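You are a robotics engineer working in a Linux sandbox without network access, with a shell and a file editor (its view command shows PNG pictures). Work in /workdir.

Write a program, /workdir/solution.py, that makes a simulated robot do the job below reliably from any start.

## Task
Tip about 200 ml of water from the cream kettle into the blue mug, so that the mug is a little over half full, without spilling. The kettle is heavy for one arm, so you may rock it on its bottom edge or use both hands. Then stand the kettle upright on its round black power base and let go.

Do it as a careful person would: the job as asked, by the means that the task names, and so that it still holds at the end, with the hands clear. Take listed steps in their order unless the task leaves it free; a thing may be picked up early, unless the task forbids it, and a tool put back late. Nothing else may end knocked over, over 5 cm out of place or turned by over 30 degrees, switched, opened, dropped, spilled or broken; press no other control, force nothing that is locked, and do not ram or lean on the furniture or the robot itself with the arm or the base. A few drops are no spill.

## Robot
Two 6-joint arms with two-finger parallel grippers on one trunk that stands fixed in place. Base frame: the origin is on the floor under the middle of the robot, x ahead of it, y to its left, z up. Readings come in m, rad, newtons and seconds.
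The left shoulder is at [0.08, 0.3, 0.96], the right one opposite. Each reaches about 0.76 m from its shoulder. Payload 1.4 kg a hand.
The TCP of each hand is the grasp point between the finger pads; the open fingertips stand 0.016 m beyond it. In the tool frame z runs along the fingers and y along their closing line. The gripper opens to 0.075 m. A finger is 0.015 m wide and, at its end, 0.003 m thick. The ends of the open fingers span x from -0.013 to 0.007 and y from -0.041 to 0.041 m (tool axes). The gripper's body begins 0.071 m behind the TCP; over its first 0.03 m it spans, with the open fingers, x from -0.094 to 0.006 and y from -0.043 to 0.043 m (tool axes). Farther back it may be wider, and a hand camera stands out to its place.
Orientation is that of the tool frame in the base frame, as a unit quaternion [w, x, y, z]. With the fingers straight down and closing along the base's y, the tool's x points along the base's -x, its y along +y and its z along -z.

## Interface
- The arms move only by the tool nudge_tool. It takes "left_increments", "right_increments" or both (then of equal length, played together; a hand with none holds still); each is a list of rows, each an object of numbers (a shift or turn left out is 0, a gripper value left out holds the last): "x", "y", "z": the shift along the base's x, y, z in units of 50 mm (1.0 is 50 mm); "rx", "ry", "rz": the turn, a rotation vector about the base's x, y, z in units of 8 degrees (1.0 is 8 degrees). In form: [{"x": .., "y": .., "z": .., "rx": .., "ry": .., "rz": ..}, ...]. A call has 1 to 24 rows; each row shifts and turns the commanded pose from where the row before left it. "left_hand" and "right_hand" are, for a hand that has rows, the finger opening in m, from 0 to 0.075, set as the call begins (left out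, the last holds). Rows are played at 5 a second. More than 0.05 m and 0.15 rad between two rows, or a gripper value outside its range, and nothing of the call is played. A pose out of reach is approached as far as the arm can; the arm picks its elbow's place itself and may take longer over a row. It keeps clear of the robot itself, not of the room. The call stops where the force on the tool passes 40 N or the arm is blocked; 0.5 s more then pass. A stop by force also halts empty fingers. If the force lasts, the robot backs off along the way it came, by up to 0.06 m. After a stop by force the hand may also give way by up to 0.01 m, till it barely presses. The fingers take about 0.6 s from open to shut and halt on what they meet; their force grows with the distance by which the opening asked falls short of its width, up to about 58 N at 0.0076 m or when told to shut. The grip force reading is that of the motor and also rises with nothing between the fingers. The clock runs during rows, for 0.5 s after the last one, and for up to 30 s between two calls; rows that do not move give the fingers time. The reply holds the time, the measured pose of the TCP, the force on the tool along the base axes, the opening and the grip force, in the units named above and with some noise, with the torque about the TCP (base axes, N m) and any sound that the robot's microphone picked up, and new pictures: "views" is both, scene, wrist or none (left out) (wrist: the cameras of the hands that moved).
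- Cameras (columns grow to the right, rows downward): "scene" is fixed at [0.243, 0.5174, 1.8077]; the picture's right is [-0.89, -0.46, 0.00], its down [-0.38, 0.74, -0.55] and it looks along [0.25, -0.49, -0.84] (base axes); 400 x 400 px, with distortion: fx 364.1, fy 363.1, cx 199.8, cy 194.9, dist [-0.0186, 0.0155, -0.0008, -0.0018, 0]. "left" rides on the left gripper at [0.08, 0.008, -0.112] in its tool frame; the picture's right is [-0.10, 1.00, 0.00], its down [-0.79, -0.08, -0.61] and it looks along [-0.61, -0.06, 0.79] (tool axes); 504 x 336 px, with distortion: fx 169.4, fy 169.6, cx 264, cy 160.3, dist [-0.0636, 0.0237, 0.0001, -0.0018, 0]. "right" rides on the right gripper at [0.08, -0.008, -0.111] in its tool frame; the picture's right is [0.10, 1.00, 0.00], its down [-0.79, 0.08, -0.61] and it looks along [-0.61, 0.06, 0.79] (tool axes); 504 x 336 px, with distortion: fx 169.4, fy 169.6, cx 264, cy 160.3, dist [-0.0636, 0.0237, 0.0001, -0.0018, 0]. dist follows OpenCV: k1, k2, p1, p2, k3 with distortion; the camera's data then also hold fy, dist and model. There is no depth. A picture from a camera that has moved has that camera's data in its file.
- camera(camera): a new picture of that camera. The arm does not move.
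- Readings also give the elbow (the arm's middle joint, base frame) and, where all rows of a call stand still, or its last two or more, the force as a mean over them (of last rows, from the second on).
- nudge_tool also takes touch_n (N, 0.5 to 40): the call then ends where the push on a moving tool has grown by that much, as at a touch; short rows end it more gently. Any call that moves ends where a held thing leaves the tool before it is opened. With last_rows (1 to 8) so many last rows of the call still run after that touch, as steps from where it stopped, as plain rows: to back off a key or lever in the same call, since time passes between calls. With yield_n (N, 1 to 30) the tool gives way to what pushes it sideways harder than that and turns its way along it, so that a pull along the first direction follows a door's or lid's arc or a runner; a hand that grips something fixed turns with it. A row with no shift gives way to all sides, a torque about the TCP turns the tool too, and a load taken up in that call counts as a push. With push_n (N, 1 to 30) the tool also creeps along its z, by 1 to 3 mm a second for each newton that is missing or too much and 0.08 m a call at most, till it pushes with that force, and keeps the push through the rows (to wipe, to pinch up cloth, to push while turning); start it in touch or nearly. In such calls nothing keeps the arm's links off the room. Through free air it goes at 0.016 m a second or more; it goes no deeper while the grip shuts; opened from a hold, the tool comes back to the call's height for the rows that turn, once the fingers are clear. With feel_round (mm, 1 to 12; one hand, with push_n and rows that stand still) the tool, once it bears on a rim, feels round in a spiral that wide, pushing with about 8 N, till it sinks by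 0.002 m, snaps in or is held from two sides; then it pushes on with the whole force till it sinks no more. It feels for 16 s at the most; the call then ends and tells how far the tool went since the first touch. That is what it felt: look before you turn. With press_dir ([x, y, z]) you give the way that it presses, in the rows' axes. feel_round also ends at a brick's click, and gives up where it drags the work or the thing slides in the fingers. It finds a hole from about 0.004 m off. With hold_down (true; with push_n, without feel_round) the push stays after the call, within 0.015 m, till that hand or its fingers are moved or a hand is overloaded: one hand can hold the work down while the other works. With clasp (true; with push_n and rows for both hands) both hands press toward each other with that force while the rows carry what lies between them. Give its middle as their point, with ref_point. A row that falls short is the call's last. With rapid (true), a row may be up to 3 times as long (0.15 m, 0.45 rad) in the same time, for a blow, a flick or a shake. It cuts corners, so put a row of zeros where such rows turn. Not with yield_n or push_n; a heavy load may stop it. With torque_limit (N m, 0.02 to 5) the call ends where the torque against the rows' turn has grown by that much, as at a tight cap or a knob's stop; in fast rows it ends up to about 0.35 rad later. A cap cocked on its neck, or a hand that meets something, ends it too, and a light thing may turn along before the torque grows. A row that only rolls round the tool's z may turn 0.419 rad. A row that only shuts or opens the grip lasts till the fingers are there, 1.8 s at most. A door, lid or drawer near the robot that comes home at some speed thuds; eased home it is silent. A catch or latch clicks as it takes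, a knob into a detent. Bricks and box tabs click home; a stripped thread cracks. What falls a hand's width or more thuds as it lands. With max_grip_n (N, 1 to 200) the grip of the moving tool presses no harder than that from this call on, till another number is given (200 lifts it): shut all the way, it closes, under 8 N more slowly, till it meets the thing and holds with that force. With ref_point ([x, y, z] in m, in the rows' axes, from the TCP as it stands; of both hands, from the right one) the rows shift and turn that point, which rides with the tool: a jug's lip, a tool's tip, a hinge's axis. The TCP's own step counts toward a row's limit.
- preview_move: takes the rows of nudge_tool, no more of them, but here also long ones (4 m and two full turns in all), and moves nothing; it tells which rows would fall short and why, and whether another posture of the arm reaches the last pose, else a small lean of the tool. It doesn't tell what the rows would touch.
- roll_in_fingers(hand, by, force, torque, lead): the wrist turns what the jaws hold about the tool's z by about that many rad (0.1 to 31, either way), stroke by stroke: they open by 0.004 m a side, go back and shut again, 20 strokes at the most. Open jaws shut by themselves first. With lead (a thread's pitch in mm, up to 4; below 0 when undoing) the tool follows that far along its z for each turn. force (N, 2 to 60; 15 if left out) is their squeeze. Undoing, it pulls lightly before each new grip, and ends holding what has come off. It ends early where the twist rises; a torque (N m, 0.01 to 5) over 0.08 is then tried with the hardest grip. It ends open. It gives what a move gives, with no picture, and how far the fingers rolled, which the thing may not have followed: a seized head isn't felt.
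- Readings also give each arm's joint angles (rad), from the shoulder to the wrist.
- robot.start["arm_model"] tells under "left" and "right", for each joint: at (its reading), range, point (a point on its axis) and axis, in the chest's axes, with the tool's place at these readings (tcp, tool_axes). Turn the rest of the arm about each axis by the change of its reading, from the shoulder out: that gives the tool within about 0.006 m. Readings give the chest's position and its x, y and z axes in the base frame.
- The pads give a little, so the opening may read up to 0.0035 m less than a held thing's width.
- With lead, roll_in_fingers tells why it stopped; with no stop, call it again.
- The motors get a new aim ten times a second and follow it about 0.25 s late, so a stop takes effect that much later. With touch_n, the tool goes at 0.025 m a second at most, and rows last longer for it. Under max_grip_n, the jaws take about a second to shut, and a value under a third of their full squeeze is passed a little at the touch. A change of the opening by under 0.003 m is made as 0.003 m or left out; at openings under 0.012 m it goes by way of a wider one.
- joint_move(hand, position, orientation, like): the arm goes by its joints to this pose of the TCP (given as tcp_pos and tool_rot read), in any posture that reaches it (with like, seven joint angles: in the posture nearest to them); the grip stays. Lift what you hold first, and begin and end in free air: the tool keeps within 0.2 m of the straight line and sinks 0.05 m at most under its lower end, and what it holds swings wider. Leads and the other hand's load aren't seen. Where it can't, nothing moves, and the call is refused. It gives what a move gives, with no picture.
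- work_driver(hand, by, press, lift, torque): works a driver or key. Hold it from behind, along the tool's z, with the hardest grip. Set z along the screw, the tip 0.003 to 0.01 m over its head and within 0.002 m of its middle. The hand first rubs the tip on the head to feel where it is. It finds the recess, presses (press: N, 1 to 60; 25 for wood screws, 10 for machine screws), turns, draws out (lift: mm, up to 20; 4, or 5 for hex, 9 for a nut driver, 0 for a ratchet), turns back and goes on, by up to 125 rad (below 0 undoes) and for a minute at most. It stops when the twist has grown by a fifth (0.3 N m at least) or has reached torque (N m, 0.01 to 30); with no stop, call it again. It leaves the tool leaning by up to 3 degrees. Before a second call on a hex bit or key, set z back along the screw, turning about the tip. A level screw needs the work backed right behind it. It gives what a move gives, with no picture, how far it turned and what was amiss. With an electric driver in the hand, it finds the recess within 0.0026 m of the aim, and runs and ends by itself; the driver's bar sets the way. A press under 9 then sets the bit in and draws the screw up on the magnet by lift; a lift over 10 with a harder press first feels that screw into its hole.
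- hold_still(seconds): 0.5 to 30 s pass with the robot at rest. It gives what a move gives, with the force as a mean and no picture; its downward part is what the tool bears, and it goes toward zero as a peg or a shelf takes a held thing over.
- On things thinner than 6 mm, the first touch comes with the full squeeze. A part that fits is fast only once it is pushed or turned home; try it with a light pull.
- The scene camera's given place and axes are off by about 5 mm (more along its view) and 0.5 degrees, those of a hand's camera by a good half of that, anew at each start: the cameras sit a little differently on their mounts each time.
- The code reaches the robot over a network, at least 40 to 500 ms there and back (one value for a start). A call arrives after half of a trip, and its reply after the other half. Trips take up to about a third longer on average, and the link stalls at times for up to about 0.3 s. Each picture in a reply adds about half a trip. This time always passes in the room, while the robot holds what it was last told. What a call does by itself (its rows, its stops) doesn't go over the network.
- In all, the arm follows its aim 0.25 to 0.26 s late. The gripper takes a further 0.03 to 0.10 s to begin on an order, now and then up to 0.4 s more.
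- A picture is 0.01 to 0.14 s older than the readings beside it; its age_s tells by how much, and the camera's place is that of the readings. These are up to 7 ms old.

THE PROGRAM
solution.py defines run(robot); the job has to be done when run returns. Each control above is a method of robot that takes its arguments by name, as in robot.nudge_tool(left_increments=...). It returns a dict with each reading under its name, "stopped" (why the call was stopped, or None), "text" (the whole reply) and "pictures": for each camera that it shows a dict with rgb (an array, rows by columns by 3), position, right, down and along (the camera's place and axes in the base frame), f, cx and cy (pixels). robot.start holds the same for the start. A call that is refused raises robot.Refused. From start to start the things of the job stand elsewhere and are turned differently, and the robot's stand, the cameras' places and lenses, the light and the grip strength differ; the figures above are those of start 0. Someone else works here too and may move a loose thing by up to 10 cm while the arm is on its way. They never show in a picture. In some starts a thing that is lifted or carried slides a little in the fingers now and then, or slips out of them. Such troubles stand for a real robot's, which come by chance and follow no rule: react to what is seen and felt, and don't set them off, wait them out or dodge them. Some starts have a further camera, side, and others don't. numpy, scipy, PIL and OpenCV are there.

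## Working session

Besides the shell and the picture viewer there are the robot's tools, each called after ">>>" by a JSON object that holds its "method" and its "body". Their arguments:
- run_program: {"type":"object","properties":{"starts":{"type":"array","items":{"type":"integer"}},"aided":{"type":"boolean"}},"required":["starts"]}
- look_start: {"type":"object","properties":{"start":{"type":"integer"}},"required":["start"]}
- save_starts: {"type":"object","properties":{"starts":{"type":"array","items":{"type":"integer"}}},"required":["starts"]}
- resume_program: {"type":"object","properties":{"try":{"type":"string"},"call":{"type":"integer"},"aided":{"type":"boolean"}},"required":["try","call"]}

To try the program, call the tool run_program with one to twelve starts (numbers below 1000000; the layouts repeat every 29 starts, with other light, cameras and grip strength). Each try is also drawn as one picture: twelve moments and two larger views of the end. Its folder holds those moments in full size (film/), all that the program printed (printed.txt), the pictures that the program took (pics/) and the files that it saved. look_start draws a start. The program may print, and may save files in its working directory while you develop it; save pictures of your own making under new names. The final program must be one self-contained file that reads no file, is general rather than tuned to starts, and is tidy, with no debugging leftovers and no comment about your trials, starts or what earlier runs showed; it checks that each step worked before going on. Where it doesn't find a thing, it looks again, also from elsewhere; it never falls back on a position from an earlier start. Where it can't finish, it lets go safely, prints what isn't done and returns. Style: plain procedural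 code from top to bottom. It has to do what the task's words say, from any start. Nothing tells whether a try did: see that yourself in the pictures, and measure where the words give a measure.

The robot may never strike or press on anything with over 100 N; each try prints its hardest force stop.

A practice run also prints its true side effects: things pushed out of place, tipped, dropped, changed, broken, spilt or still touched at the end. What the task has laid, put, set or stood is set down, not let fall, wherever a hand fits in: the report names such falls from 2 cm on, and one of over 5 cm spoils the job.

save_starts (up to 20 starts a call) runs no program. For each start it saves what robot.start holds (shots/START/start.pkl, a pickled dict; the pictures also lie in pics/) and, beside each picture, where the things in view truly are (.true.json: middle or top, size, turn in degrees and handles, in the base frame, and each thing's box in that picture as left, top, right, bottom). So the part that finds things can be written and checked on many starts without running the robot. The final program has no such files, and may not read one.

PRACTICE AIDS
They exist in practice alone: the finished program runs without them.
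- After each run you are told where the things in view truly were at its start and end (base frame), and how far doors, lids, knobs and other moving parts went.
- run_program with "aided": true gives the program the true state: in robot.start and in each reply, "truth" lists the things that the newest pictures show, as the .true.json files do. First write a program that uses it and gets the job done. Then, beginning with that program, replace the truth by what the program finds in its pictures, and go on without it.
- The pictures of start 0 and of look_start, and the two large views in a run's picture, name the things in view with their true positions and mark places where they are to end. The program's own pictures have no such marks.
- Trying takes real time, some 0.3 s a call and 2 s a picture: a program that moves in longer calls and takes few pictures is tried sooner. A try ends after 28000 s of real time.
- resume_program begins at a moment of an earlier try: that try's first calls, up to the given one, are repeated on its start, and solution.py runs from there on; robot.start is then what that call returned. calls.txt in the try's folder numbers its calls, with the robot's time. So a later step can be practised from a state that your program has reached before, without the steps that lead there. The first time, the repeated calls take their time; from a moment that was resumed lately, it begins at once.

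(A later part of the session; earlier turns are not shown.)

>>> {"method": "run_program", "body": {"starts": [1,10], "aided": true}}

```text
start 1: the program ran to its end; ended at 256 s after 114 calls; force stops 0; side effects: kettle is still touched; picture: runs/043_start1/film.png
truly, at the start (base frame, m): kettle middle [0.794, 0.068, 0.974], turned -45.0 degrees; mug middle [0.438, -0.121, 0.907], turned 21.0 degrees; kettle base middle [0.772, 0.091, 0.871], turned -45.0 degrees; ukulele middle [0.779, -0.41, 0.894], turned -137.0 degrees; cleaning sponge middle [0.587, -0.007, 0.875]; plug middle [0.511, 0.61, 0.886], turned -45.0 degrees; tap head middle [0.585, 0.514, 1.009], turned to 0.0 degrees (shut 0.0, open 85.0); ukulele a string middle [0.757, -0.412, 0.929], slid to -0.0 (shut 0.0, open 0.003); ukulele e string middle [0.765, -0.404, 0.929], slid to -0.0 (shut 0.0, open 0.003); ukulele c string middle [0.774, -0.397, 0.929], slid to -0.0 (shut 0.0, open 0.003); ukulele g string middle [0.782, -0.389, 0.929], slid to -0.0 (shut 0.0, open 0.003); picks drawer middle [0.748, -0.242, 0.66], slid to 0.0 (shut 0.0, open 0.35); bench tuner middle [0.82, -0.24, 0.87], turned -45.0 degrees; kettle switch middle [0.743, -0.017, 0.898], turned to 0.0 degrees (shut 0.0, open 14.0)
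truly, at the end (base frame, m): kettle middle [0.746, 0.06, 0.974], turned -133.0 degrees; mug middle [0.438, -0.121, 0.907], turned 21.0 degrees; kettle base middle [0.767, 0.087, 0.872], turned -50.0 degrees; kettle lid middle [0.766, 0.079, 1.075], turned to -0.0 degrees (shut 0.0, open 82.0); cleaning sponge middle [0.587, -0.007, 0.875]; metronome run knob middle [0.829, -0.161, 0.896], turned to 0.0 degrees (shut 0.0, open 90.0); metronome rod middle [0.863, -0.169, 0.99], turned to -0.0 degrees (shut -30.0, open 30.0); metronome middle [0.889, -0.143, 0.965], turned -45.0 degrees; metronome tempo knob middle [0.871, -0.204, 0.896], turned to 135.0 degrees (shut 0.0, open 270.0); bench tuner middle [0.82, -0.24, 0.87], turned -45.0 degrees; mug middle [0.997, 0.078, 0.907], turned 15.0 degrees; ukulele middle [0.779, -0.41, 0.894], turned -137.0 degrees; bench tuner power key middle [0.856, -0.27, 0.882], slid to -0.0 (shut 0.0, open 0.002); ukulele g string middle [0.782, -0.389, 0.929], slid to -0.0 (shut 0.0, open 0.003); ukulele c string middle [0.774, -0.397, 0.929], slid to -0.0 (shut 0.0, open 0.003); string packet middle [0.916, 0.166, 1.304], turned -45.0 degrees
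truly, parts that move: tap head turns from 0 (shut) to 85 (open) degrees: 0 at the start, 0 to 0 on the way, 0 at the end; ukulele a string slides from 0 (shut) to 3 (open) mm: -0 at the start, -0 to -0 on the way, -0 at the end; ukulele e string slides from 0 (shut) to 3 (open) mm: -0 at the start, -0 to -0 on the way, -0 at the end; ukulele c string slides from 0 (shut) to 3 (open) mm: -0 at the start, -0 to -0 on the way, -0 at the end; ukulele g string slides from 0 (shut) to 3 (open) mm: -0 at the start, -0 to -0 on the way, -0 at the end; picks drawer slides from 0 (shut) to 350 (open) mm: 0 at the start, 0 to 0 on the way, 0 at the end; kettle switch turns from 0 (shut) to 14 (open) degrees: 0 at the start, 0 to 0 on the way, 0 at the end; room light switch rocker turns from -7 (shut) to 7 (open) degrees: 7 at the start, 7 to 7 on the way, 7 at the end
knob spare 17 turn -41 #20 t41 e[2 4 4] r[-0 -1 1] w21.5 lag10 K[0.772 0.090] y-45 t0 B[0.772 0.090] y-45
turned #21 t45 e[-2 -5 5] r[-1 -1 -0] w20.7 lag11 K[0.766 0.090] y-55 t0 B[0.772 0.091] y-45
knob spare 19 turn -47 #38 t82 e[2 5 2] r[-0 -1 1] w21.5 lag8 K[0.767 0.090] y-55 t0 B[0.772 0.091] y-45
turned #39 t87 e[2 -1 7] r[-1 -2 1] w21.5 lag15 K[0.766 0.087] y-84 t1 B[0.771 0.090] y-46
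knob spare 21 turn -39 #56 t125 e[3 3 3] r[-0 -1 0] w21.5 lag8 K[0.766 0.089] y-83 t0 B[0.771 0.090] y-46
turned #57 t130 e[2 -2 4] r[-0 -1 1] w21.1 lag11 K[0.765 0.087] y-89 t0 B[0.770 0.089] y-47
knob spare 18 turn -41 #75 t170 e[3 4 -3] r[0 -0 0] w21.8 lag4 K[0.765 0.087] y-89 t0 B[0.770 0.089] y-47
turned #76 t174 e[2 1 -1] r[0 -1 1] w21.5 lag9 K[0.764 0.086] y-101 t0 B[0.770 0.089] y-47
knob spare 18 turn -39 #93 t213 e[1 5 -0] r[0 -0 1] w21.8 lag7 K[0.765 0.087] y-101 t0 B[0.770 0.089] y-47
turned #94 t217 e[1 0 1] r[-0 -1 1] w21.8 lag9 K[0.763 0.083] y-133 t0 B[0.767 0.087] y-50
handle #113 t256 e[1 1 -7] r[-1 3 1] w24.4 lag4 K[0.767 0.083] y-133 t0 B[0.767 0.087] y-50
end True [2 -2 -8] [0.2 2.5 0.1] #114 t256 e[1 1 -7] r[-1 3 1] w24.4 lag4 K[0.767 0.083] y-133 t0 B[0.767 0.087] y-50

start 10: the program ran to its end; ended at 170 s after 74 calls; force stops 0; side effects: kettle is still touched; picture: runs/043_start10/film.png
truly, at the start (base frame, m): kettle middle [0.76, -0.013, 0.974], turned -90.0 degrees; mug middle [0.448, 0.079, 0.907], turned -61.0 degrees; kettle base middle [0.76, 0.018, 0.871], turned -90.0 degrees; bench tuner power key middle [0.564, -0.296, 0.882], slid to -0.0 (shut 0.0, open 0.002); bench tuner middle [0.56, -0.25, 0.87], turned -90.0 degrees; ukulele g string middle [0.428, -0.328, 0.929], slid to -0.0 (shut 0.0, open 0.003); ukulele c string middle [0.417, -0.328, 0.929], slid to -0.0 (shut 0.0, open 0.003); ukulele e string middle [0.405, -0.327, 0.929], slid to -0.0 (shut 0.0, open 0.003); ukulele a string middle [0.394, -0.327, 0.929], slid to -0.0 (shut 0.0, open 0.003); ukulele middle [0.41, -0.341, 0.894], turned 178.0 degrees; metronome tempo knob middle [0.622, -0.26, 0.896], turned to 135.0 degrees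 (shut 0.0, open 270.0); metronome run knob middle [0.622, -0.2, 0.896], turned to 0.0 degrees (shut 0.0, open 90.0); metronome rod middle [0.641, -0.23, 0.99], turned to -0.0 degrees (shut -30.0, open 30.0); metronome middle [0.678, -0.23, 0.965], turned -90.0 degrees; parts scale tare key middle [0.64, -0.455, 0.884], slid to -0.0 (shut 0.0, open 0.002); foam windscreen middle [0.54, -0.53, 0.889]
truly, at the end (base frame, m): kettle middle [0.735, -0.009, 0.974], turned -137.0 degrees; mug middle [0.448, 0.079, 0.907], turned -61.0 degrees; kettle base middle [0.76, 0.017, 0.872], turned -90.0 degrees; kettle lid middle [0.755, 0.009, 1.075], turned to -0.0 degrees (shut 0.0, open 82.0); metronome rod middle [0.641, -0.231, 0.99], turned to 0.5 degrees (shut -30.0, open 30.0); kettle switch middle [0.652, 0.046, 0.898], turned to 0.0 degrees (shut 0.0, open 14.0); metronome run knob middle [0.622, -0.2, 0.896], turned to 0.0 degrees (shut 0.0, open 90.0); metronome middle [0.678, -0.23, 0.965], turned -90.0 degrees; metronome tempo knob middle [0.622, -0.26, 0.896], turned to 135.0 degrees (shut 0.0, open 270.0); cleaning sponge middle [0.56, 0.08, 0.875]; ukulele a peg middle [0.362, -0.527, 0.898], turned to 0.0 degrees (shut -180.0, open 180.0); ukulele a string middle [0.394, -0.327, 0.929], slid to -0.0 (shut 0.0, open 0.003); ukulele e string middle [0.405, -0.327, 0.929], slid to -0.0 (shut 0.0, open 0.003); ukulele e peg middle [0.36, -0.563, 0.898], turned to 0.0 degrees (shut -180.0, open 180.0); bench tuner middle [0.56, -0.25, 0.87], turned -90.0 degrees; ukulele c string middle [0.417, -0.328, 0.929], slid to -0.0 (shut 0.0, open 0.003)
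truly, parts that move: bench tuner power key slides from 0 (shut) to 2 (open) mm: -0 at the start, -0 to -0 on the way, -0 at the end; ukulele g string slides from 0 (shut) to 3 (open) mm: -0 at the start, -0 to -0 on the way, -0 at the end; ukulele c string slides from 0 (shut) to 3 (open) mm: -0 at the start, -0 to -0 on the way, -0 at the end; ukulele e string slides from 0 (shut) to 3 (open) mm: -0 at the start, -0 to -0 on the way, -0 at the end; ukulele a string slides from 0 (shut) to 3 (open) mm: -0 at the start, -0 to -0 on the way, -0 at the end; metronome tempo knob turns from 0 (shut) to 270 (open) degrees: 135 at the start, 135 to 135 on the way, 135 at the end; metronome run knob turns from 0 (shut) to 90 (open) degrees: 0 at the start, 0 to 0 on the way, 0 at the end; metronome rod turns from -30 (shut) to 30 (open) degrees: -0 at the start, -0.4 to 0.5 on the way, 0.5 at the end
knob spare 10 turn -16 #20 t45 e[2 3 1] r[0 -1 1] w23.0 lag7 K[0.760 0.018] y-90 t0 B[0.760 0.018] y-90
turned #21 t48 e[-0 -1 1] r[0 -1 -0] w23.0 lag9 K[0.759 0.013] y-106 t0 B[0.760 0.018] y-90
knob spare 7 turn -16 #38 t86 e[1 3 2] r[0 -1 0] w23.0 lag8 K[0.759 0.013] y-107 t0 B[0.760 0.018] y-90
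turned #39 t89 e[0 1 2] r[-0 -1 1] w23.0 lag10 K[0.759 0.013] y-122 t0 B[0.760 0.018] y-90
knob spare 3 turn -16 #56 t129 e[2 2 2] r[-0 -1 0] w23.0 lag8 K[0.759 0.013] y-122 t0 B[0.760 0.018] y-90
turned #57 t132 e[0 1 3] r[-0 -1 1] w23.2 lag11 K[0.757 0.013] y-137 t0 B[0.760 0.017] y-90
handle #73 t170 e[2 1 1] r[-2 1 1] w25.1 lag7 K[0.758 0.012] y-137 t0 B[0.760 0.017] y-90
end True [3 -2 2] [-1.3 2.9 1.2] #74 t170 e[2 1 1] r[-2 1 1] w25.1 lag7 K[0.758 0.012] y-137 t0 B[0.760 0.017] y-90
```

```bash
cd /workdir && ls && ls src dev && cat dev/mk.sh && wc -l src/*.py && cat src/10_arm.py
```

```text
dev
pics
runs
shots
solution.py
src
start0
view
dev:
cal.py
cal2.py
cal3.py
common.py
crop.py
e1.py
e10.py
e11.py
e12.py
e13.py
e14.py
e15.py
e16.py
e17.py
e18.py
e19.py
e2.py
e20.py
e21.py
e22.py
e23.py
e24.py
e25.py
e26.py
e3.py
e4.py
e5.py
e6.py
e7.py
e8.py
e9.py
ekf.py
feas.py
fits.py
kin.py
lag.py
lag2.py
lag3.py
last.sh
level.py
lib.py
looks.py
looks2.py
m.py
map.py
mk.sh
mont.py
ov.py
plan.py
plan2.py
rect.py
rect2.py
shots.py
srch.py
srch2.py
stiff.py
stiff2.py
stiff3.py
stiff4.py
t1.py
t2.py
tab.py
vis.py
watch.py

src:
10_arm.py
20_see.py
30_plan.py
40_take.py
dbg.py
#!/bin/sh
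# mk.sh NAME [RUN CALL [KEY]]
cd /workdir; cat $(ls src/[1-8]*.py) src/dbg.py dev/$1.py > solution.py
[ -n "$2" ] && python -c "
import pickle;print('\\nRESUMED =',repr(($3,pickle.load(open('runs/$2/states.pkl','rb'))[${4:-$3}])))" >> solution.py
python -c "import ast;ast.parse(open('solution.py').read())"
  206 src/10_arm.py
  379 src/20_see.py
  114 src/30_plan.py
  183 src/40_take.py
   79 src/dbg.py
  961 total
import cv2
import numpy as np
from scipy.spatial.transform import Rotation

DEG = np.pi / 180
UP = np.array([0.0, 0.0, 1.0])

# The arms: joints are base turn, shoulder, elbow, wrist pitch, wrist yaw and roll.
SHOULDER = {"left": np.array([0.06, 0.3, 0.96]), "right": np.array([0.06, -0.3, 0.96])}
UPPER_ARM, FOREARM, WRIST_LINK, ELBOW_BEND = 0.264, 0.25234, 0.074, 0.24008
WRIST_TO_TCP = np.array([0.044, 0.0, 0.1663])
LEVEL_HAND = np.array([[0, 0, 1.0], [0, 1, 0], [-1, 0, 0]])
JOINT_LOW = np.array([-140, -85, 19, -86, -86, -116]) * DEG
JOINT_HIGH = np.array([140, 116, 170, 86, 86, 116]) * DEG
STIFFNESS = np.array([80, 80, 80, 10.5, 10.5, 10.5])
FRICTION = np.array([0.2, 0.7, 0.6, 0.45, 0.35, 0.35]) * DEG
DROOP = np.array([0.0, 0.3, -0.2, -0.5, 0.0, 0.0]) * DEG

# Each camera's error has twelve numbers: in the joints of its arm, then a turn and a shift on its mount.
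CAMERAS = {"left": np.arange(12), "right": 12 + np.arange(12), "scene": 24 + np.arange(12), "side": 36 + np.arange(12)}
HAND_DOUBT = np.r_[np.array([1, 1.8, 1.8, 3, 2, 2, 0.3, 0.3, 0.3]) * DEG, 0.0017, 0.0017, 0.0035]
FIXED_DOUBT = np.r_[np.zeros(6), np.full(3, 0.5 * DEG), 0.005, 0.005, 0.01]
JOINT_PLAY = 0.25 * DEG

# The newest reply, the cameras' errors and the doubt in them, what each arm was told, and what is known of the things.
state = {}


def unit(angle):
    return np.array([np.cos(angle), np.sin(angle), 0.0])


def bearing(vector):
    return np.arctan2(vector[1], vector[0])


def wrap(angle):
    return (angle + np.pi) % (2 * np.pi) - np.pi


def flat(vector):
    return np.hypot(vector[0], vector[1])


def turn(vector):
    return Rotation.from_rotvec(vector).as_matrix()


def turn_of(matrix):
    return Rotation.from_matrix(matrix).as_rotvec()


def about(axis, angle):
    c, s = np.cos(angle), np.sin(angle)
    if axis == "x":
        return np.array([[1, 0, 0], [0, c, -s], [0, s, c]])
    if axis == "y":
        return np.array([[c, 0, s], [0, 1, 0], [-s, 0, c]])
    return np.array([[c, -s, 0], [s, c, 0], [0, 0, 1]])


def hand(heading, pitch, roll=0.0):
    """Tool axes for fingers that point along heading and down by pitch; unrolled, the camera is underneath."""
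    return about("z", heading) @ about("y", pitch) @ about("x", roll) @ LEVEL_HAND


def joints_for(side, place, axes):
    """Joint angles for a tool pose, and the reach in m that is to spare there."""
    wrist = place - axes @ WRIST_TO_TCP - SHOULDER[side]
    swing = bearing(wrist)
    local = about("z", -swing) @ axes @ LEVEL_HAND.T
    yaw = np.arcsin(np.clip(local[1, 0], -1, 1))
    pitch = np.arctan2(-local[2, 0], local[0, 0])
    rest = (about("y", pitch) @ about("z", yaw)).T @ local
    out = flat(wrist) - 0.02 - WRIST_LINK * np.cos(pitch)
    up = wrist[2] + WRIST_LINK * np.sin(pitch)
    span = np.hypot(out, up)
    reached = min(span, UPPER_ARM + FOREARM - 0.0012)
    bend = np.arccos(max((reached**2 - UPPER_ARM**2 - FOREARM**2) / (2 * UPPER_ARM * FOREARM), -1))
    shoulder = np.arctan2(out, up) - np.arctan2(FOREARM * np.sin(bend), UPPER_ARM + FOREARM * np.cos(bend))
    elbow = bend + ELBOW_BEND
    angles = [swing, shoulder, elbow, pitch + np.pi / 2 - shoulder - elbow, yaw, np.arctan2(rest[2, 1], rest[1, 1])]
    return np.array(angles), UPPER_ARM + FOREARM - span


def arm_points(side, joints):
    """Shoulder, elbow, forearm's end, wrist and TCP for these joint angles, and the tool axes."""
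    swing, shoulder, elbow, wrist_pitch, yaw, roll = joints
    fore, pitch = shoulder + elbow - ELBOW_BEND, shoulder + elbow + wrist_pitch - np.pi / 2
    links = [[0.02, 0, 0], [UPPER_ARM * np.sin(shoulder), 0, UPPER_ARM * np.cos(shoulder)],
             [FOREARM * np.sin(fore), 0, FOREARM * np.cos(fore)],
             [WRIST_LINK * np.cos(pitch), 0, -WRIST_LINK * np.sin(pitch)]]
    points = np.cumsum(links, axis=0) @ about("z", swing).T + SHOULDER[side]
    axes = about("z", swing) @ about("y", pitch) @ about("z", yaw) @ about("x", roll) @ LEVEL_HAND
    return np.vstack([points, points[-1] + axes @ WRIST_TO_TCP]), axes


def pose_for(side, joints):
    points, axes = arm_points(side, joints)
    return points[-1], axes


def joint_error(side):
    return state["errors"][CAMERAS[side][:6]]


def joints_to(side, place, axes):
    """As joints_for, but as the joints will read: allows for the error last seen in their readings."""
    joints, spare = joints_for(side, place, axes)
    return joints - joint_error(side), spare


def spare_reach(side, place, axes):
    """Reach to spare at a pose; below zero it is too far, or beyond a joint's range."""
    joints, spare = joints_to(side, place, axes)
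    beyond = np.delete(np.maximum(JOINT_LOW - joints, joints - JOINT_HIGH), 2).max()
    return min(spare, -0.3 * beyond)


def give(side, joints, load):
    """How far each joint has to be told beyond its angle for the TCP to exert a load (force, then torque)."""
    place, axes = pose_for(side, joints)
    nearby = [pose_for(side, joints + 1e-5 * step) for step in np.eye(6)]
    levers = np.array([np.r_[p - place, turn_of(a @ axes.T)] for p, a in nearby]) / 1e-5
    return levers @ load / STIFFNESS


def measured(side):
    w, x, y, z = state["reply"][side + "_tool_rot"]
    return np.array(state["reply"][side + "_tcp_pos"]), Rotation.from_quat([x, y, z, w]).as_matrix()


def grip_width(side):
    return state["reply"][side + "_grip_width"]


def read_joints(side):
    return joints_for(side, *measured(side))[0]


def actual(side):
    return pose_for(side, read_joints(side) + joint_error(side))


def sent(side):
    return pose_for(side, state[side]["joints"] + joint_error(side))


def restart_from_here(side, told=None):
    """Takes the arm to be meant where it is. Unless its command is known, it hangs free and a little short of it."""
    arm, joints = state[side], read_joints(side)
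    arm.update(joints=joints, told=told or pose_for(side, joints + DROOP + FRICTION * arm["way"]))


def eased(count):
    return (1 - np.cos(np.pi * np.arange(1, count + 1) / count)) / 2


def follow(robot, side, poses, opening=None, loads=None, **options):
    """Takes a hand through poses, allowing for the joints' droop and friction and for loads. False if it was stopped."""
    arm, rows = state[side], []
    for index, (place, axes) in enumerate(poses):
        joints = joints_to(side, place, axes)[0]
        arm["way"] = np.clip(arm["way"] + (joints - arm["joints"]) / (0.4 * DEG), -1, 1)
        arm["joints"] = joints
        aim = joints + DROOP + FRICTION * arm["way"]
        if loads is not None:
            aim = aim + give(side, joints, loads[index])
        (start, start_axes), (goal, goal_axes) = arm["told"], pose_for(side, np.clip(aim, JOINT_LOW, JOINT_HIGH))
        shift, spin = goal - start, turn_of(goal_axes @ start_axes.T)
        count = int(max(np.linalg.norm(shift) / 0.048, np.linalg.norm(spin) / 0.145)) + 1
        rows += [dict(zip(("x", "y", "z", "rx", "ry", "rz"), (np.r_[shift / 0.05, spin / (8 * DEG)] / count).tolist()))] * count
        arm["told"] = goal, goal_axes
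    if opening is not None:
        options[side + "_hand"] = opening
    for first in range(0, len(rows), 24):
        state["reply"] = robot.nudge_tool(**{side + "_increments": rows[first:first + 24]}, **options)
        if state["reply"]["stopped"]:
            print(f"The {side} arm was stopped: {state['reply']['stopped'][:90]}")
            restart_from_here(side, told=measured(side))
            return False
    return True


def move(robot, side, place, axes=None, pace=4 * DEG, **options):
    """A move in which the joints turn together, starting and ending gently, by pace a row on average."""
    start = state[side]["joints"] + joint_error(side)
    goal = joints_for(side, place, sent(side)[1] if axes is None else axes)[0]
    path = [pose_for(side, start + (goal - start) * share) for share in eased(int(np.abs(goal - start).max() / pace) + 2)]
    return follow(robot, side, path + path[-1:], **options)


def set_fingers(robot, side, opening, force=200, rows=5):
    return follow(robot, side, [sent(side)] * rows, opening, max_grip_n=force)


def settle(robot, side, within=0.003):
    """In free air, shifts the command till the hand reads where it was sent."""
    for _ in range(3):
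        (place, axes), (goal, goal_axes), (told, told_axes) = actual(side), sent(side), state[side]["told"]
        if np.linalg.norm(place - goal) < within:
            break
        state[side]["told"] = told + 0.7 * (place - goal), turn(0.5 * turn_of(axes @ goal_axes.T)) @ told_axes
        if not follow(robot, side, [sent(side)] * 3):
            return False
    return True
```

```bash
cd /workdir && cat src/20_see.py
```

```text
# The things. A kettle's axes stand on the middle of its foot, x toward the spout; a mug's x is its handle.
BENCH, FOOT, MUG_HEIGHT = 0.86, 0.876, 0.095
HANDLE = [(-0.066, 0, 0.1783), (-0.1052, 0, 0.1783), (-0.1219, 0, 0.1598), (-0.1268, 0, 0.0692), (-0.1165, 0, 0.0467), (-0.08, 0, 0.0355)]
BEAK = [(0.0564, -0.0236, 0.196), (0.0795, 0, 0.196), (0.0564, 0.0236, 0.196)]
FINGER = [[(0.005, 0.0033, 0.015), (0.005, 0.0072, -0.008), (0.005, 0.0162, -0.03), (0.005, 0.0236, -0.048)],
          [(-0.0088, 0, 0.013), (-0.0198, 0, 0), (-0.0319, 0, -0.02), (-0.0463, 0, -0.04)]]

# Kinds of edges: the thing's side of it is darker, bluer or just different.
DARK, BLUE, ANY = 0, 1, 2


def kettle_radius(z):
    return 0.0815 - 0.1122 * z


def ring(radius, z, count):
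    angles = np.linspace(-np.pi, np.pi, count, endpoint=False)
    return np.c_[radius * np.cos(angles), radius * np.sin(angles), np.full(count, z)]


def edge(points, inside, kind, keep=True, closed=False):
    """Rows of an outline: a point, its tangent, the way to the thing's own side, and the kind of edge."""
    along = np.roll(points, -1, 0) - np.roll(points, 1, 0) if closed else np.gradient(points, axis=0)
    inward = inside - points
    along, inward = (v / np.linalg.norm(v, axis=1, keepdims=True) for v in (along, inward))
    return np.c_[points, along, inward, np.full(len(points), kind), np.broadcast_to(keep, len(points))]


def path_through(corners, count):
    """Evenly spaced points on a path through corners."""
    path = np.array(corners)
    lengths = np.r_[0, np.cumsum(np.linalg.norm(np.diff(path, axis=0), axis=1))]
    return np.stack([np.interp(np.linspace(0, lengths[-1], count), lengths, c) for c in path.T], 1)


def tube_edges(path, radius, eye, kind):
    aside = np.cross(np.gradient(path, axis=0), eye - path)
    aside *= radius / np.linalg.norm(aside, axis=1, keepdims=True)
    return [edge(path + sign * aside, path, kind) for sign in (-1, 1)]


def cone_edges(low, high, eye, kind, count):
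    """The two sides of a cone's silhouette, between rings given as (radius, z)."""
    slope = (high[0] - low[0]) / (high[1] - low[1])
    half = np.arccos(np.clip((low[0] + slope * (eye[2] - low[1])) / flat(eye), -1, 1))
    radii, heights = np.linspace(low, high, count).T
    axis = heights[:, None] * UP
    return [edge(axis + radii[:, None] * unit(bearing(eye) + sign * half), axis, kind, 0 < half < np.pi) for sign in (-1, 1)]


def facing(points, eye):
    """How squarely the wall of a round body faces eye at these points."""
    return (points * (eye - points))[:, :2].sum(1) / flat(points.T) / np.linalg.norm(eye - points, axis=1)


def drop_hidden(rows, eye, radius_at, top):
    """Unmarks the rows that lie behind a round body."""
    sight = eye - rows[:, :3]
    sight /= np.linalg.norm(sight, axis=1, keepdims=True)
    probe = rows[:, None, :3] + sight[:, None] * np.linspace(0.004, 0.24, 40)[:, None]
    z = probe[..., 2]
    within = (z > 0) & (z < top) & (np.hypot(probe[..., 0], probe[..., 1]) < radius_at(z) - 0.0015)
    rows[within.any(1), 10] = 0
    return rows


def dome_edge(centre, radius, half_height, eye, count):
    """The silhouette of a flattened dark ball."""
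    scale = np.array([radius, radius, half_height])
    sight = (eye - centre) / scale
    across = unit(bearing(sight) + np.pi / 2)
    circle = ring(np.sqrt(1 - 1 / (sight @ sight)), 0, count)[:, :2] @ [across, np.cross(sight, across) / np.linalg.norm(sight)]
    return edge(centre + (sight / (sight @ sight) + circle) * scale, centre, DARK, closed=True)


def kettle_outline(eye):
    """The lid, its knob, the beak, the dark foot, the water gauge, the sides and the handle, as seen from eye."""
    band = ring(kettle_radius(0.016), 0.016, 64)
    heights = np.r_[np.linspace(0.034, 0.1374, 12), 0.1374, np.linspace(0.1374, 0.034, 12), 0.034]
    angles = 77.8 * DEG + np.r_[np.full(12, -0.0125), 0, np.full(12, 0.0125), 0] / kettle_radius(heights)
    gauge = np.c_[kettle_radius(heights) * np.cos(angles), kettle_radius(heights) * np.sin(angles), heights]
    lid = dome_edge(np.array([0, 0, 0.1973]), 0.0592, 0.0095, eye, 56)
    knob = dome_edge(np.array([0.013, 0, 0.2202]), 0.0113, 0.0061, eye, 16)
    behind = knob[:, :3] + (knob[:, :3] - eye) * (knob[:, 2:3] - 0.2) / np.maximum(eye[2] - knob[:, 2:3], 1e-3)
    knob[:, 10] = flat(behind.T) > 0.064
    body = np.vstack([lid, knob, edge(path_through(BEAK, 10), 0.196 * UP, ANY),
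                      edge(band, band - UP, DARK, facing(band, eye) > 0.25, closed=True),
                      edge(gauge, gauge.mean(0), DARK, facing(gauge, eye) > 0.25, closed=True),
                      *cone_edges((kettle_radius(0.03), 0.03), (kettle_radius(0.18), 0.18), eye, ANY, 14)])
    sight = (eye - body[:, :3]) / np.linalg.norm(eye - body[:, :3], axis=1, keepdims=True)
    offset = path_through(HANDLE, 40)[None] - body[:, None, :3]
    ahead = (offset * sight[:, None]).sum(2)
    body[((ahead > 0) & ((offset**2).sum(2) - ahead**2 < 0.015**2)).any(1), 10] = 0
    return drop_hidden(np.vstack([body, *tube_edges(path_through(HANDLE, 22), 0.0108, eye, DARK)]), eye, kettle_radius, 0.198)


def base_outline(eye):
    low, high = ring(0.0894, BENCH - FOOT, 48), ring(0.0894, 0.004, 48)
    front = facing(low, eye) > 0
    return np.vstack([edge(low, 0 * UP, DARK, front, closed=True), edge(high, 0 * UP, DARK, ~front, closed=True)])


def covered_base_outline(eye):
    return drop_hidden(base_outline(eye), eye, lambda z: kettle_radius(z) + 0.008, 0.2)


def mug_outline(eye):
    rim, foot = ring(0.0393, MUG_HEIGHT, 36), ring(0.037, 0.002, 36)
    bow = np.linspace(-1.3, 1.3, 12)
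    handle = np.c_[0.039 + 0.0318 * np.cos(bow), 0 * bow, 0.053 + 0.0318 * np.sin(bow)]
    rows = np.vstack([edge(rim, MUG_HEIGHT * UP, ANY, closed=True), edge(foot, 0.01 * UP, BLUE, facing(foot, eye) > 0, closed=True),
                      *cone_edges((0.037, 0.012), (0.0393, 0.085), eye, BLUE, 8), *tube_edges(handle, 0.006, eye, ANY)])
    return drop_hidden(rows, eye, lambda z: 0.038, 0.094)


def finger_outline(half):
    """Both fingers, so far from the middle, as their hand's camera sees them."""
    sides = [(path_through(corners, 20) + [0, half, 0]) * [1, sign, 1] for corners in FINGER for sign in (-1, 1)]
    return np.vstack([edge(points, points.mean(0) + UP, ANY) for points in sides])


def project(picture, points):
    """Pixels of points in the base frame."""
    offset = points - picture["position"]
    depth = np.maximum(offset @ picture["along"], 0.01)
    x, y = (np.clip(offset @ picture[way] / depth, -2, 2) for way in ("right", "down"))
    k1, k2, p1, p2, k3 = picture.get("dist", np.zeros(5))
    r2 = x * x + y * y
    grow = 1 + r2 * (k1 + r2 * (k2 + r2 * k3))
    u = x * grow + 2 * p1 * x * y + p2 * (r2 + 2 * x * x)
    v = y * grow + 2 * p2 * x * y + p1 * (r2 + 2 * y * y)
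    return np.stack([picture["f"] * u + picture["cx"], picture.get("fy", picture["f"]) * v + picture["cy"]], -1)


def robot_mask(picture, camera):
    """The pixels that the robot's own arms and hands may cover."""
    mask = np.zeros(picture["rgb"].shape[:2], np.uint8)
    for side in SHOULDER:
        place, axes = measured(side)
        half = grip_width(side) / 2
        parts = [[(x, sign * y, z) for z, xs, ys in ((0.018, (-0.013, 0.007), (half, half + 0.004)),
                                                     (-0.062, (-0.09, 0.007), (half, half + 0.028))) for x in xs for y in ys] for sign in (-1, 1)]
        parts.append([(x, y, z) for x in (-0.094, 0.008) for y in (-0.05, 0.05) for z in (-0.055, -0.14)])
        for part in parts:
            corners = project(picture, place + np.array(part) @ axes.T)
            cv2.fillConvexPoly(mask, cv2.convexHull(corners.astype(np.int32)), 1)
        if side != camera:
            points = arm_points(side, joints_for(side, place, axes)[0])[0]
            for point in np.vstack([np.linspace(a, b, 8) for a, b in zip(points[:3], points[1:4])]):
                depth = (point - picture["position"]) @ picture["along"]
                if depth > 0.08:
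                    cv2.circle(mask, project(picture, point).astype(int).tolist(), int(0.05 * picture["f"] / depth), 1, -1)
    return cv2.dilate(mask, np.ones((7, 7), np.uint8))


def prepare(picture, camera):
    """Adds layers to a picture: brightness and warmth of colour against the light nearby, and 1 where the robot isn't in the way."""
    picture = {key: np.array(value, float) if key in ("position", "right", "down", "along") else value
               for key, value in picture.items()}
    rgb = cv2.GaussianBlur(picture["rgb"].astype(np.float32), (0, 0), 0.7)
    light = cv2.GaussianBlur(rgb.mean(2), (0, 0), 12) + 30
    shade, warmth = rgb.mean(2) / light, (rgb[..., 0] - rgb[..., 2]) / light
    picture["layers"] = np.dstack([shade, warmth, 1 - robot_mask(picture, camera)]).astype(np.float32)
    picture["camera"], picture["joints"] = camera, read_joints(camera) if camera in SHOULDER else None
    return picture


def sample(layers, pixels):
    """The layers at pixels of any shape; 0 beyond the picture."""
    grid = pixels.reshape(-1, pixels.shape[-2], 2).astype(np.float32)
    values = [cv2.remap(layers, part[..., 0], part[..., 1], cv2.INTER_LINEAR) for part in np.array_split(grid, len(grid) // 30000 + 1)]
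    return np.concatenate(values).reshape(*pixels.shape[:-1], -1)


def edge_strength(layers, pixels, normals, kinds, gap=1.0):
    """How well the picture shows edges of these kinds at pixels (..., n, 2), and whether they can be seen."""
    inner, outer = sample(layers, pixels + gap * normals), sample(layers, pixels - gap * normals)
    darker, bluer = np.moveaxis(outer - inner, -1, 0)[:2]
    strength = np.where(kinds == DARK, darker, np.where(kinds == BLUE, bluer, np.hypot(darker, 1.5 * bluer)))
    seen = np.minimum(inner[..., 2], outer[..., 2]) > 0.99
    return np.maximum(strength, 0) * seen, seen


def true_camera(picture, errors):
    """The picture with its camera where it truly is."""
    camera, error = picture["camera"], errors[CAMERAS[picture["camera"]]]
    axes = np.c_[picture["right"], picture["down"], picture["along"]]
    position, axes = picture["position"] + axes @ error[9:], axes @ turn(error[6:9])
    if picture["joints"] is not None:
        (read, read_tool), (place, tool) = (pose_for(camera, picture["joints"] + extra) for extra in (0, error[:6]))
        position, axes = place + tool @ read_tool.T @ (position - read), tool @ read_tool.T @ axes
    return {**picture, "position": position, "right": axes[:, 0], "down": axes[:, 1], "along": axes[:, 2]}


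def outline_in(picture, model, values):
    """A model's visible outline: its pixels, normals and kinds, and a function for how the pixels move with each value.

    The values are the cameras' errors followed by those of the model."""
    eye = true_camera(picture, values)["position"]
    parts = [outline((eye - origin) @ axes) for outline, origin, axes in model(values[48:])]
    parts = [rows[rows[:, 10] > 0] for rows in parts]

    def pixels(values, nudge=None):
        points = [origin + (rows[:, :3] + (0 if nudge is None else 0.001 * rows[:, nudge:nudge + 3])) @ axes.T
                  for rows, (_, origin, axes) in zip(parts, model(values[48:]))]
        return project(true_camera(picture, values), np.vstack(points))

    def slopes():
        result = np.zeros((*here.shape, len(values)))
        for column in np.r_[CAMERAS[picture["camera"]], 48:len(values)]:
            result[..., column] = (pixels(values + 1e-4 * (np.arange(len(values)) == column)) - here) / 1e-4
        return result

    here = pixels(values)
    along, inward = pixels(values, 3) - here, pixels(values, 6) - here
    normals = along[:, ::-1] * [1, -1] / (np.linalg.norm(along, axis=1, keepdims=True) + 1e-9)
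    normals *= np.sign((normals * inward).sum(1, keepdims=True))
    return here, normals, np.vstack(parts)[:, 9], slopes


def nearest_edges(picture, model, values, reach):
    """For each point of the outline: how far off the picture's edge is, the trust in that, whether it is in sight, and its slopes."""
    here, normals, kinds, slopes = outline_in(picture, model, values)
    offsets = np.arange(-reach, reach + 0.1, 0.25)
    strength, seen = edge_strength(picture["layers"], here + offsets[:, None, None] * normals, normals, kinds)
    best = np.argmax(strength * np.exp(-(offsets[:, None] / (2.4 * reach)) ** 2), 0)
    miss, height = offsets[best], strength[best, np.arange(len(best))]
    trust = np.clip((height - 0.03) / 0.12, 0, 1) * seen.all(0) * (np.abs(miss) < reach)
    return miss, trust, seen.all(0), (slopes() * normals[..., None]).sum(1)


def refine(pictures, model, values, prior, doubt, reaches=(6, 4, 3, 2, 2)):
    """Pulls a model onto the edges in pictures, against a prior and the doubt (covariance) in it.

    Gives the values, the doubt that is left and, for each picture, the share of its edges found and the share in sight."""
    for reach in reaches:
        views = [nearest_edges(picture, model, values, reach) for picture in pictures]
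        miss, trust, _, slopes = (np.concatenate(part) for part in zip(*views))
        step = np.zeros(len(values))
        for _ in range(4):
            weight = trust / (1 + ((miss - slopes @ step) / (0.3 * reach)) ** 2) / 2.0**2
            left = np.linalg.solve(np.eye(len(values)) + doubt @ slopes.T @ (weight[:, None] * slopes), doubt)
            step = prior - values + left @ slopes.T @ (weight * (miss - slopes @ (prior - values)))
        values = values + step
    found = [(trust * np.exp(-0.5 * (miss - slopes @ step) ** 2)).sum() / max(seen.sum(), 1) for miss, trust, seen, slopes in views]
    return values, (left + left.T) / 2, np.array(found), np.array([view[2].mean() for view in views])


def best_shift(picture, model, values, span, step=2.0):
    """The shift in pixels, up to span, at which the outline fits the picture best, and how well it does there."""
    here, normals, kinds, _ = outline_in(picture, model, values)
    steps = np.arange(-span, span + 0.1, step)
    shifts = np.stack(np.meshgrid(steps, steps), -1).reshape(-1, 1, 2)
    strength, seen = edge_strength(picture["layers"], here + shifts, normals, kinds, 0.5 + step)
    scores = (np.minimum(strength, 0.3) - 0.1 * seen).sum(1)
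    return shifts[np.argmax(scores), 0], scores.max()


def shifted(picture, model, values, doubt, shift):
    """The likeliest values that move the outline by shift pixels, and the doubt that is left."""
    slopes = outline_in(picture, model, values)[3]().mean(0)
    gain = doubt @ slopes.T @ np.linalg.inv(slopes @ doubt @ slopes.T + 0.25 * np.eye(2))
    return values + gain @ shift, doubt - gain @ slopes @ doubt


def kettle_axes(spout, tilt=0.0, lean=0.0):
    return about("z", spout) @ about("x", lean) @ about("y", tilt)


def standing_kettle(values):
    """Values: the kettle's x, y and spout bearing, and the base's offset from it."""
    x, y, spout, base_x, base_y = values
    return [(kettle_outline, np.array([x, y, FOOT]), about("z", spout)),
            (covered_base_outline, np.array([x + base_x, y + base_y, FOOT]), np.eye(3))]


def standing_mug(values):
    """Values: the mug's x, y and handle bearing."""
    return [(mug_outline, np.array([values[0], values[1], BENCH]), about("z", values[2]))]


def patch(picture, places, radii, heights, angles):
    """Brightness and warmth on rings round each of many places; angles count from the camera's side. Neutral where hidden."""
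    picture = true_camera(picture, state["errors"])
    toward = np.arctan2(*(picture["position"][:2] - places).T[::-1])[:, None, None] + np.array(angles)
    radii, heights = np.array(radii)[:, None], np.array(heights)[:, None]
    points = np.stack(np.broadcast_arrays(places[:, :1, None] + radii * np.cos(toward), places[:, 1:, None] + radii * np.sin(toward), heights), -1)
    values = sample(picture["layers"], project(picture, points))
    return np.where(values[..., 2] > 0.99, values[..., 0], 0.7), values[..., 1] * (values[..., 2] > 0.99)


def kettle_likeness(picture, places):
    """A light body between a dark lid and a dark foot."""
    heights, front = np.array([0.04, 0.1, 0.16]), np.linspace(-1, 1, 5)
    body = patch(picture, places, kettle_radius(heights), FOOT + heights, front)[0]
    lid = patch(picture, places, [0.02, 0.045], [FOOT + 0.2] * 2, np.arange(6) * np.pi / 3)[0]
    foot = patch(picture, places, [0.083, 0.089], [FOOT + 0.006, FOOT - 0.005], front)[0]
    return body.mean((1, 2)) - np.maximum(lid.mean((1, 2)), foot.mean((1, 2)))


def mug_likeness(picture, places):
    """A round rim with a blue side under it or a blue handle beside it."""
    around, rim = np.arange(24) * np.pi / 12, BENCH + MUG_HEIGHT
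    side = patch(picture, places, [0.038] * 2, [BENCH + 0.03, BENCH + 0.07], np.linspace(-1, 1, 5))[1]
    handle = patch(picture, places, [0.052, 0.066], [rim - 0.013, rim - 0.02], around)[1]
    blue = np.clip(np.maximum(-side.mean((1, 2)), -handle.mean(1).min(1)) / 0.12, 0, 1)
    shade, warmth = patch(picture, places[blue > 0.1], [0.036, 0.043], [rim] * 2, around)
    blue[blue <= 0.1] = 0
    blue[blue > 0] *= np.minimum(np.hypot(shade[:, 0] - shade[:, 1], 1.5 * (warmth[:, 0] - warmth[:, 1])) / 0.3, 1).mean(1)
    return blue


def search(picture, model, likeness, extra=(), near=None):
    """Looks for a thing all over the bench, or within 0.14 m of a place. Gives its values, or None."""
    places = np.stack(np.meshgrid(np.arange(0.2, 1.05, 0.004), np.arange(-0.7, 0.7, 0.004)), -1).reshape(-1, 2)
    if near is not None:
        places = places[np.linalg.norm(places - near[:2], axis=1) < 0.14]
    scores = likeness(picture, places)
    spread = np.r_[np.zeros(48), 0.02, 0.02, 0.3, extra]
    best, top = (0, None), scores.max()
    for _ in range(5):
        place, like = places[np.argmax(scores)], scores.max()
        if like <= max(0.6 * top, 0.2):
            break
        scores[np.linalg.norm(places - place, axis=1) < 0.03] = 0
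        trials = [np.r_[state["errors"], place, angle, np.zeros(len(extra))] for angle in np.arange(-180, 180, 6) * DEG]
        fits = [best_shift(picture, model, values, 4, 1.0) for values in trials]
        for index in np.argsort([-score for _, score in fits])[:3]:
            values = shifted(picture, model, trials[index], np.diag(spread**2 * (np.arange(len(spread)) < 50)), fits[index][0])[0]
            values, _, (found,), (in_sight,) = refine([picture], model, values, values, np.diag(spread**2), (3, 2, 2, 2))
            merit = best_shift(picture, model, values, 0, 1.0)[1]
            if found > 0.55 and in_sight > 0.55 and merit > best[0]:
                best = (merit, values[48:])
    return best[1]


def look(robot, camera):
    return prepare(robot.camera(camera=camera)["pictures"][camera], camera)


def fit(pictures, model, guess, spread, span=16, tries=4, learn=True):
    """Fits a model in pictures, starting from several guesses, and learns their cameras' errors.

    Gives the model's values, or None if the last picture doesn't show it."""
    prior, random, best = np.r_[state["errors"], guess], np.random.default_rng(0), None
    doubt = np.diag(np.r_[np.zeros(48), spread] ** 2)
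    doubt[:48, :48] = state["doubt"] * learn
    for picture in pictures:
        if learn and picture["joints"] is not None:
            doubt[CAMERAS[picture["camera"]][:6], CAMERAS[picture["camera"]][:6]] += JOINT_PLAY**2
    for trial in range(tries):
        values, rest = random.multivariate_normal(prior, 0.3 * (trial > 0) * doubt, check_valid="ignore"), doubt
        for picture in pictures:
            values, rest = shifted(picture, model, values, rest, best_shift(picture, model, values, span)[0])
        values, rest, found, in_sight = refine(pictures, model, values, prior, doubt)
        if best is None or found @ in_sight > best[2] @ best[3]:
            best = values, rest, found, in_sight
        if best[2].min() > 0.75:
            break
    values, rest, found, in_sight = best
    DEBUG_FIT(pictures, model, values, prior, found, in_sight)
    if found[-1] < 0.45 or in_sight[-1] < 0.25:
        return None
    if learn:
        state["errors"], state["doubt"] = values[:48], rest[:48, :48]
    return values[48:]


def see_fingers(robot, side):
    """Learns from the fingers' place in its picture how a hand's camera sits on its mount."""
    picture = {**look(robot, side), "joints": None}
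    picture["layers"][..., 2] = 1

    def fingers(_):
        return [(lambda eye: finger_outline(grip_width(side) / 2), *measured(side))]

    fit([picture], fingers, np.zeros(0), np.zeros(0), 8)
```

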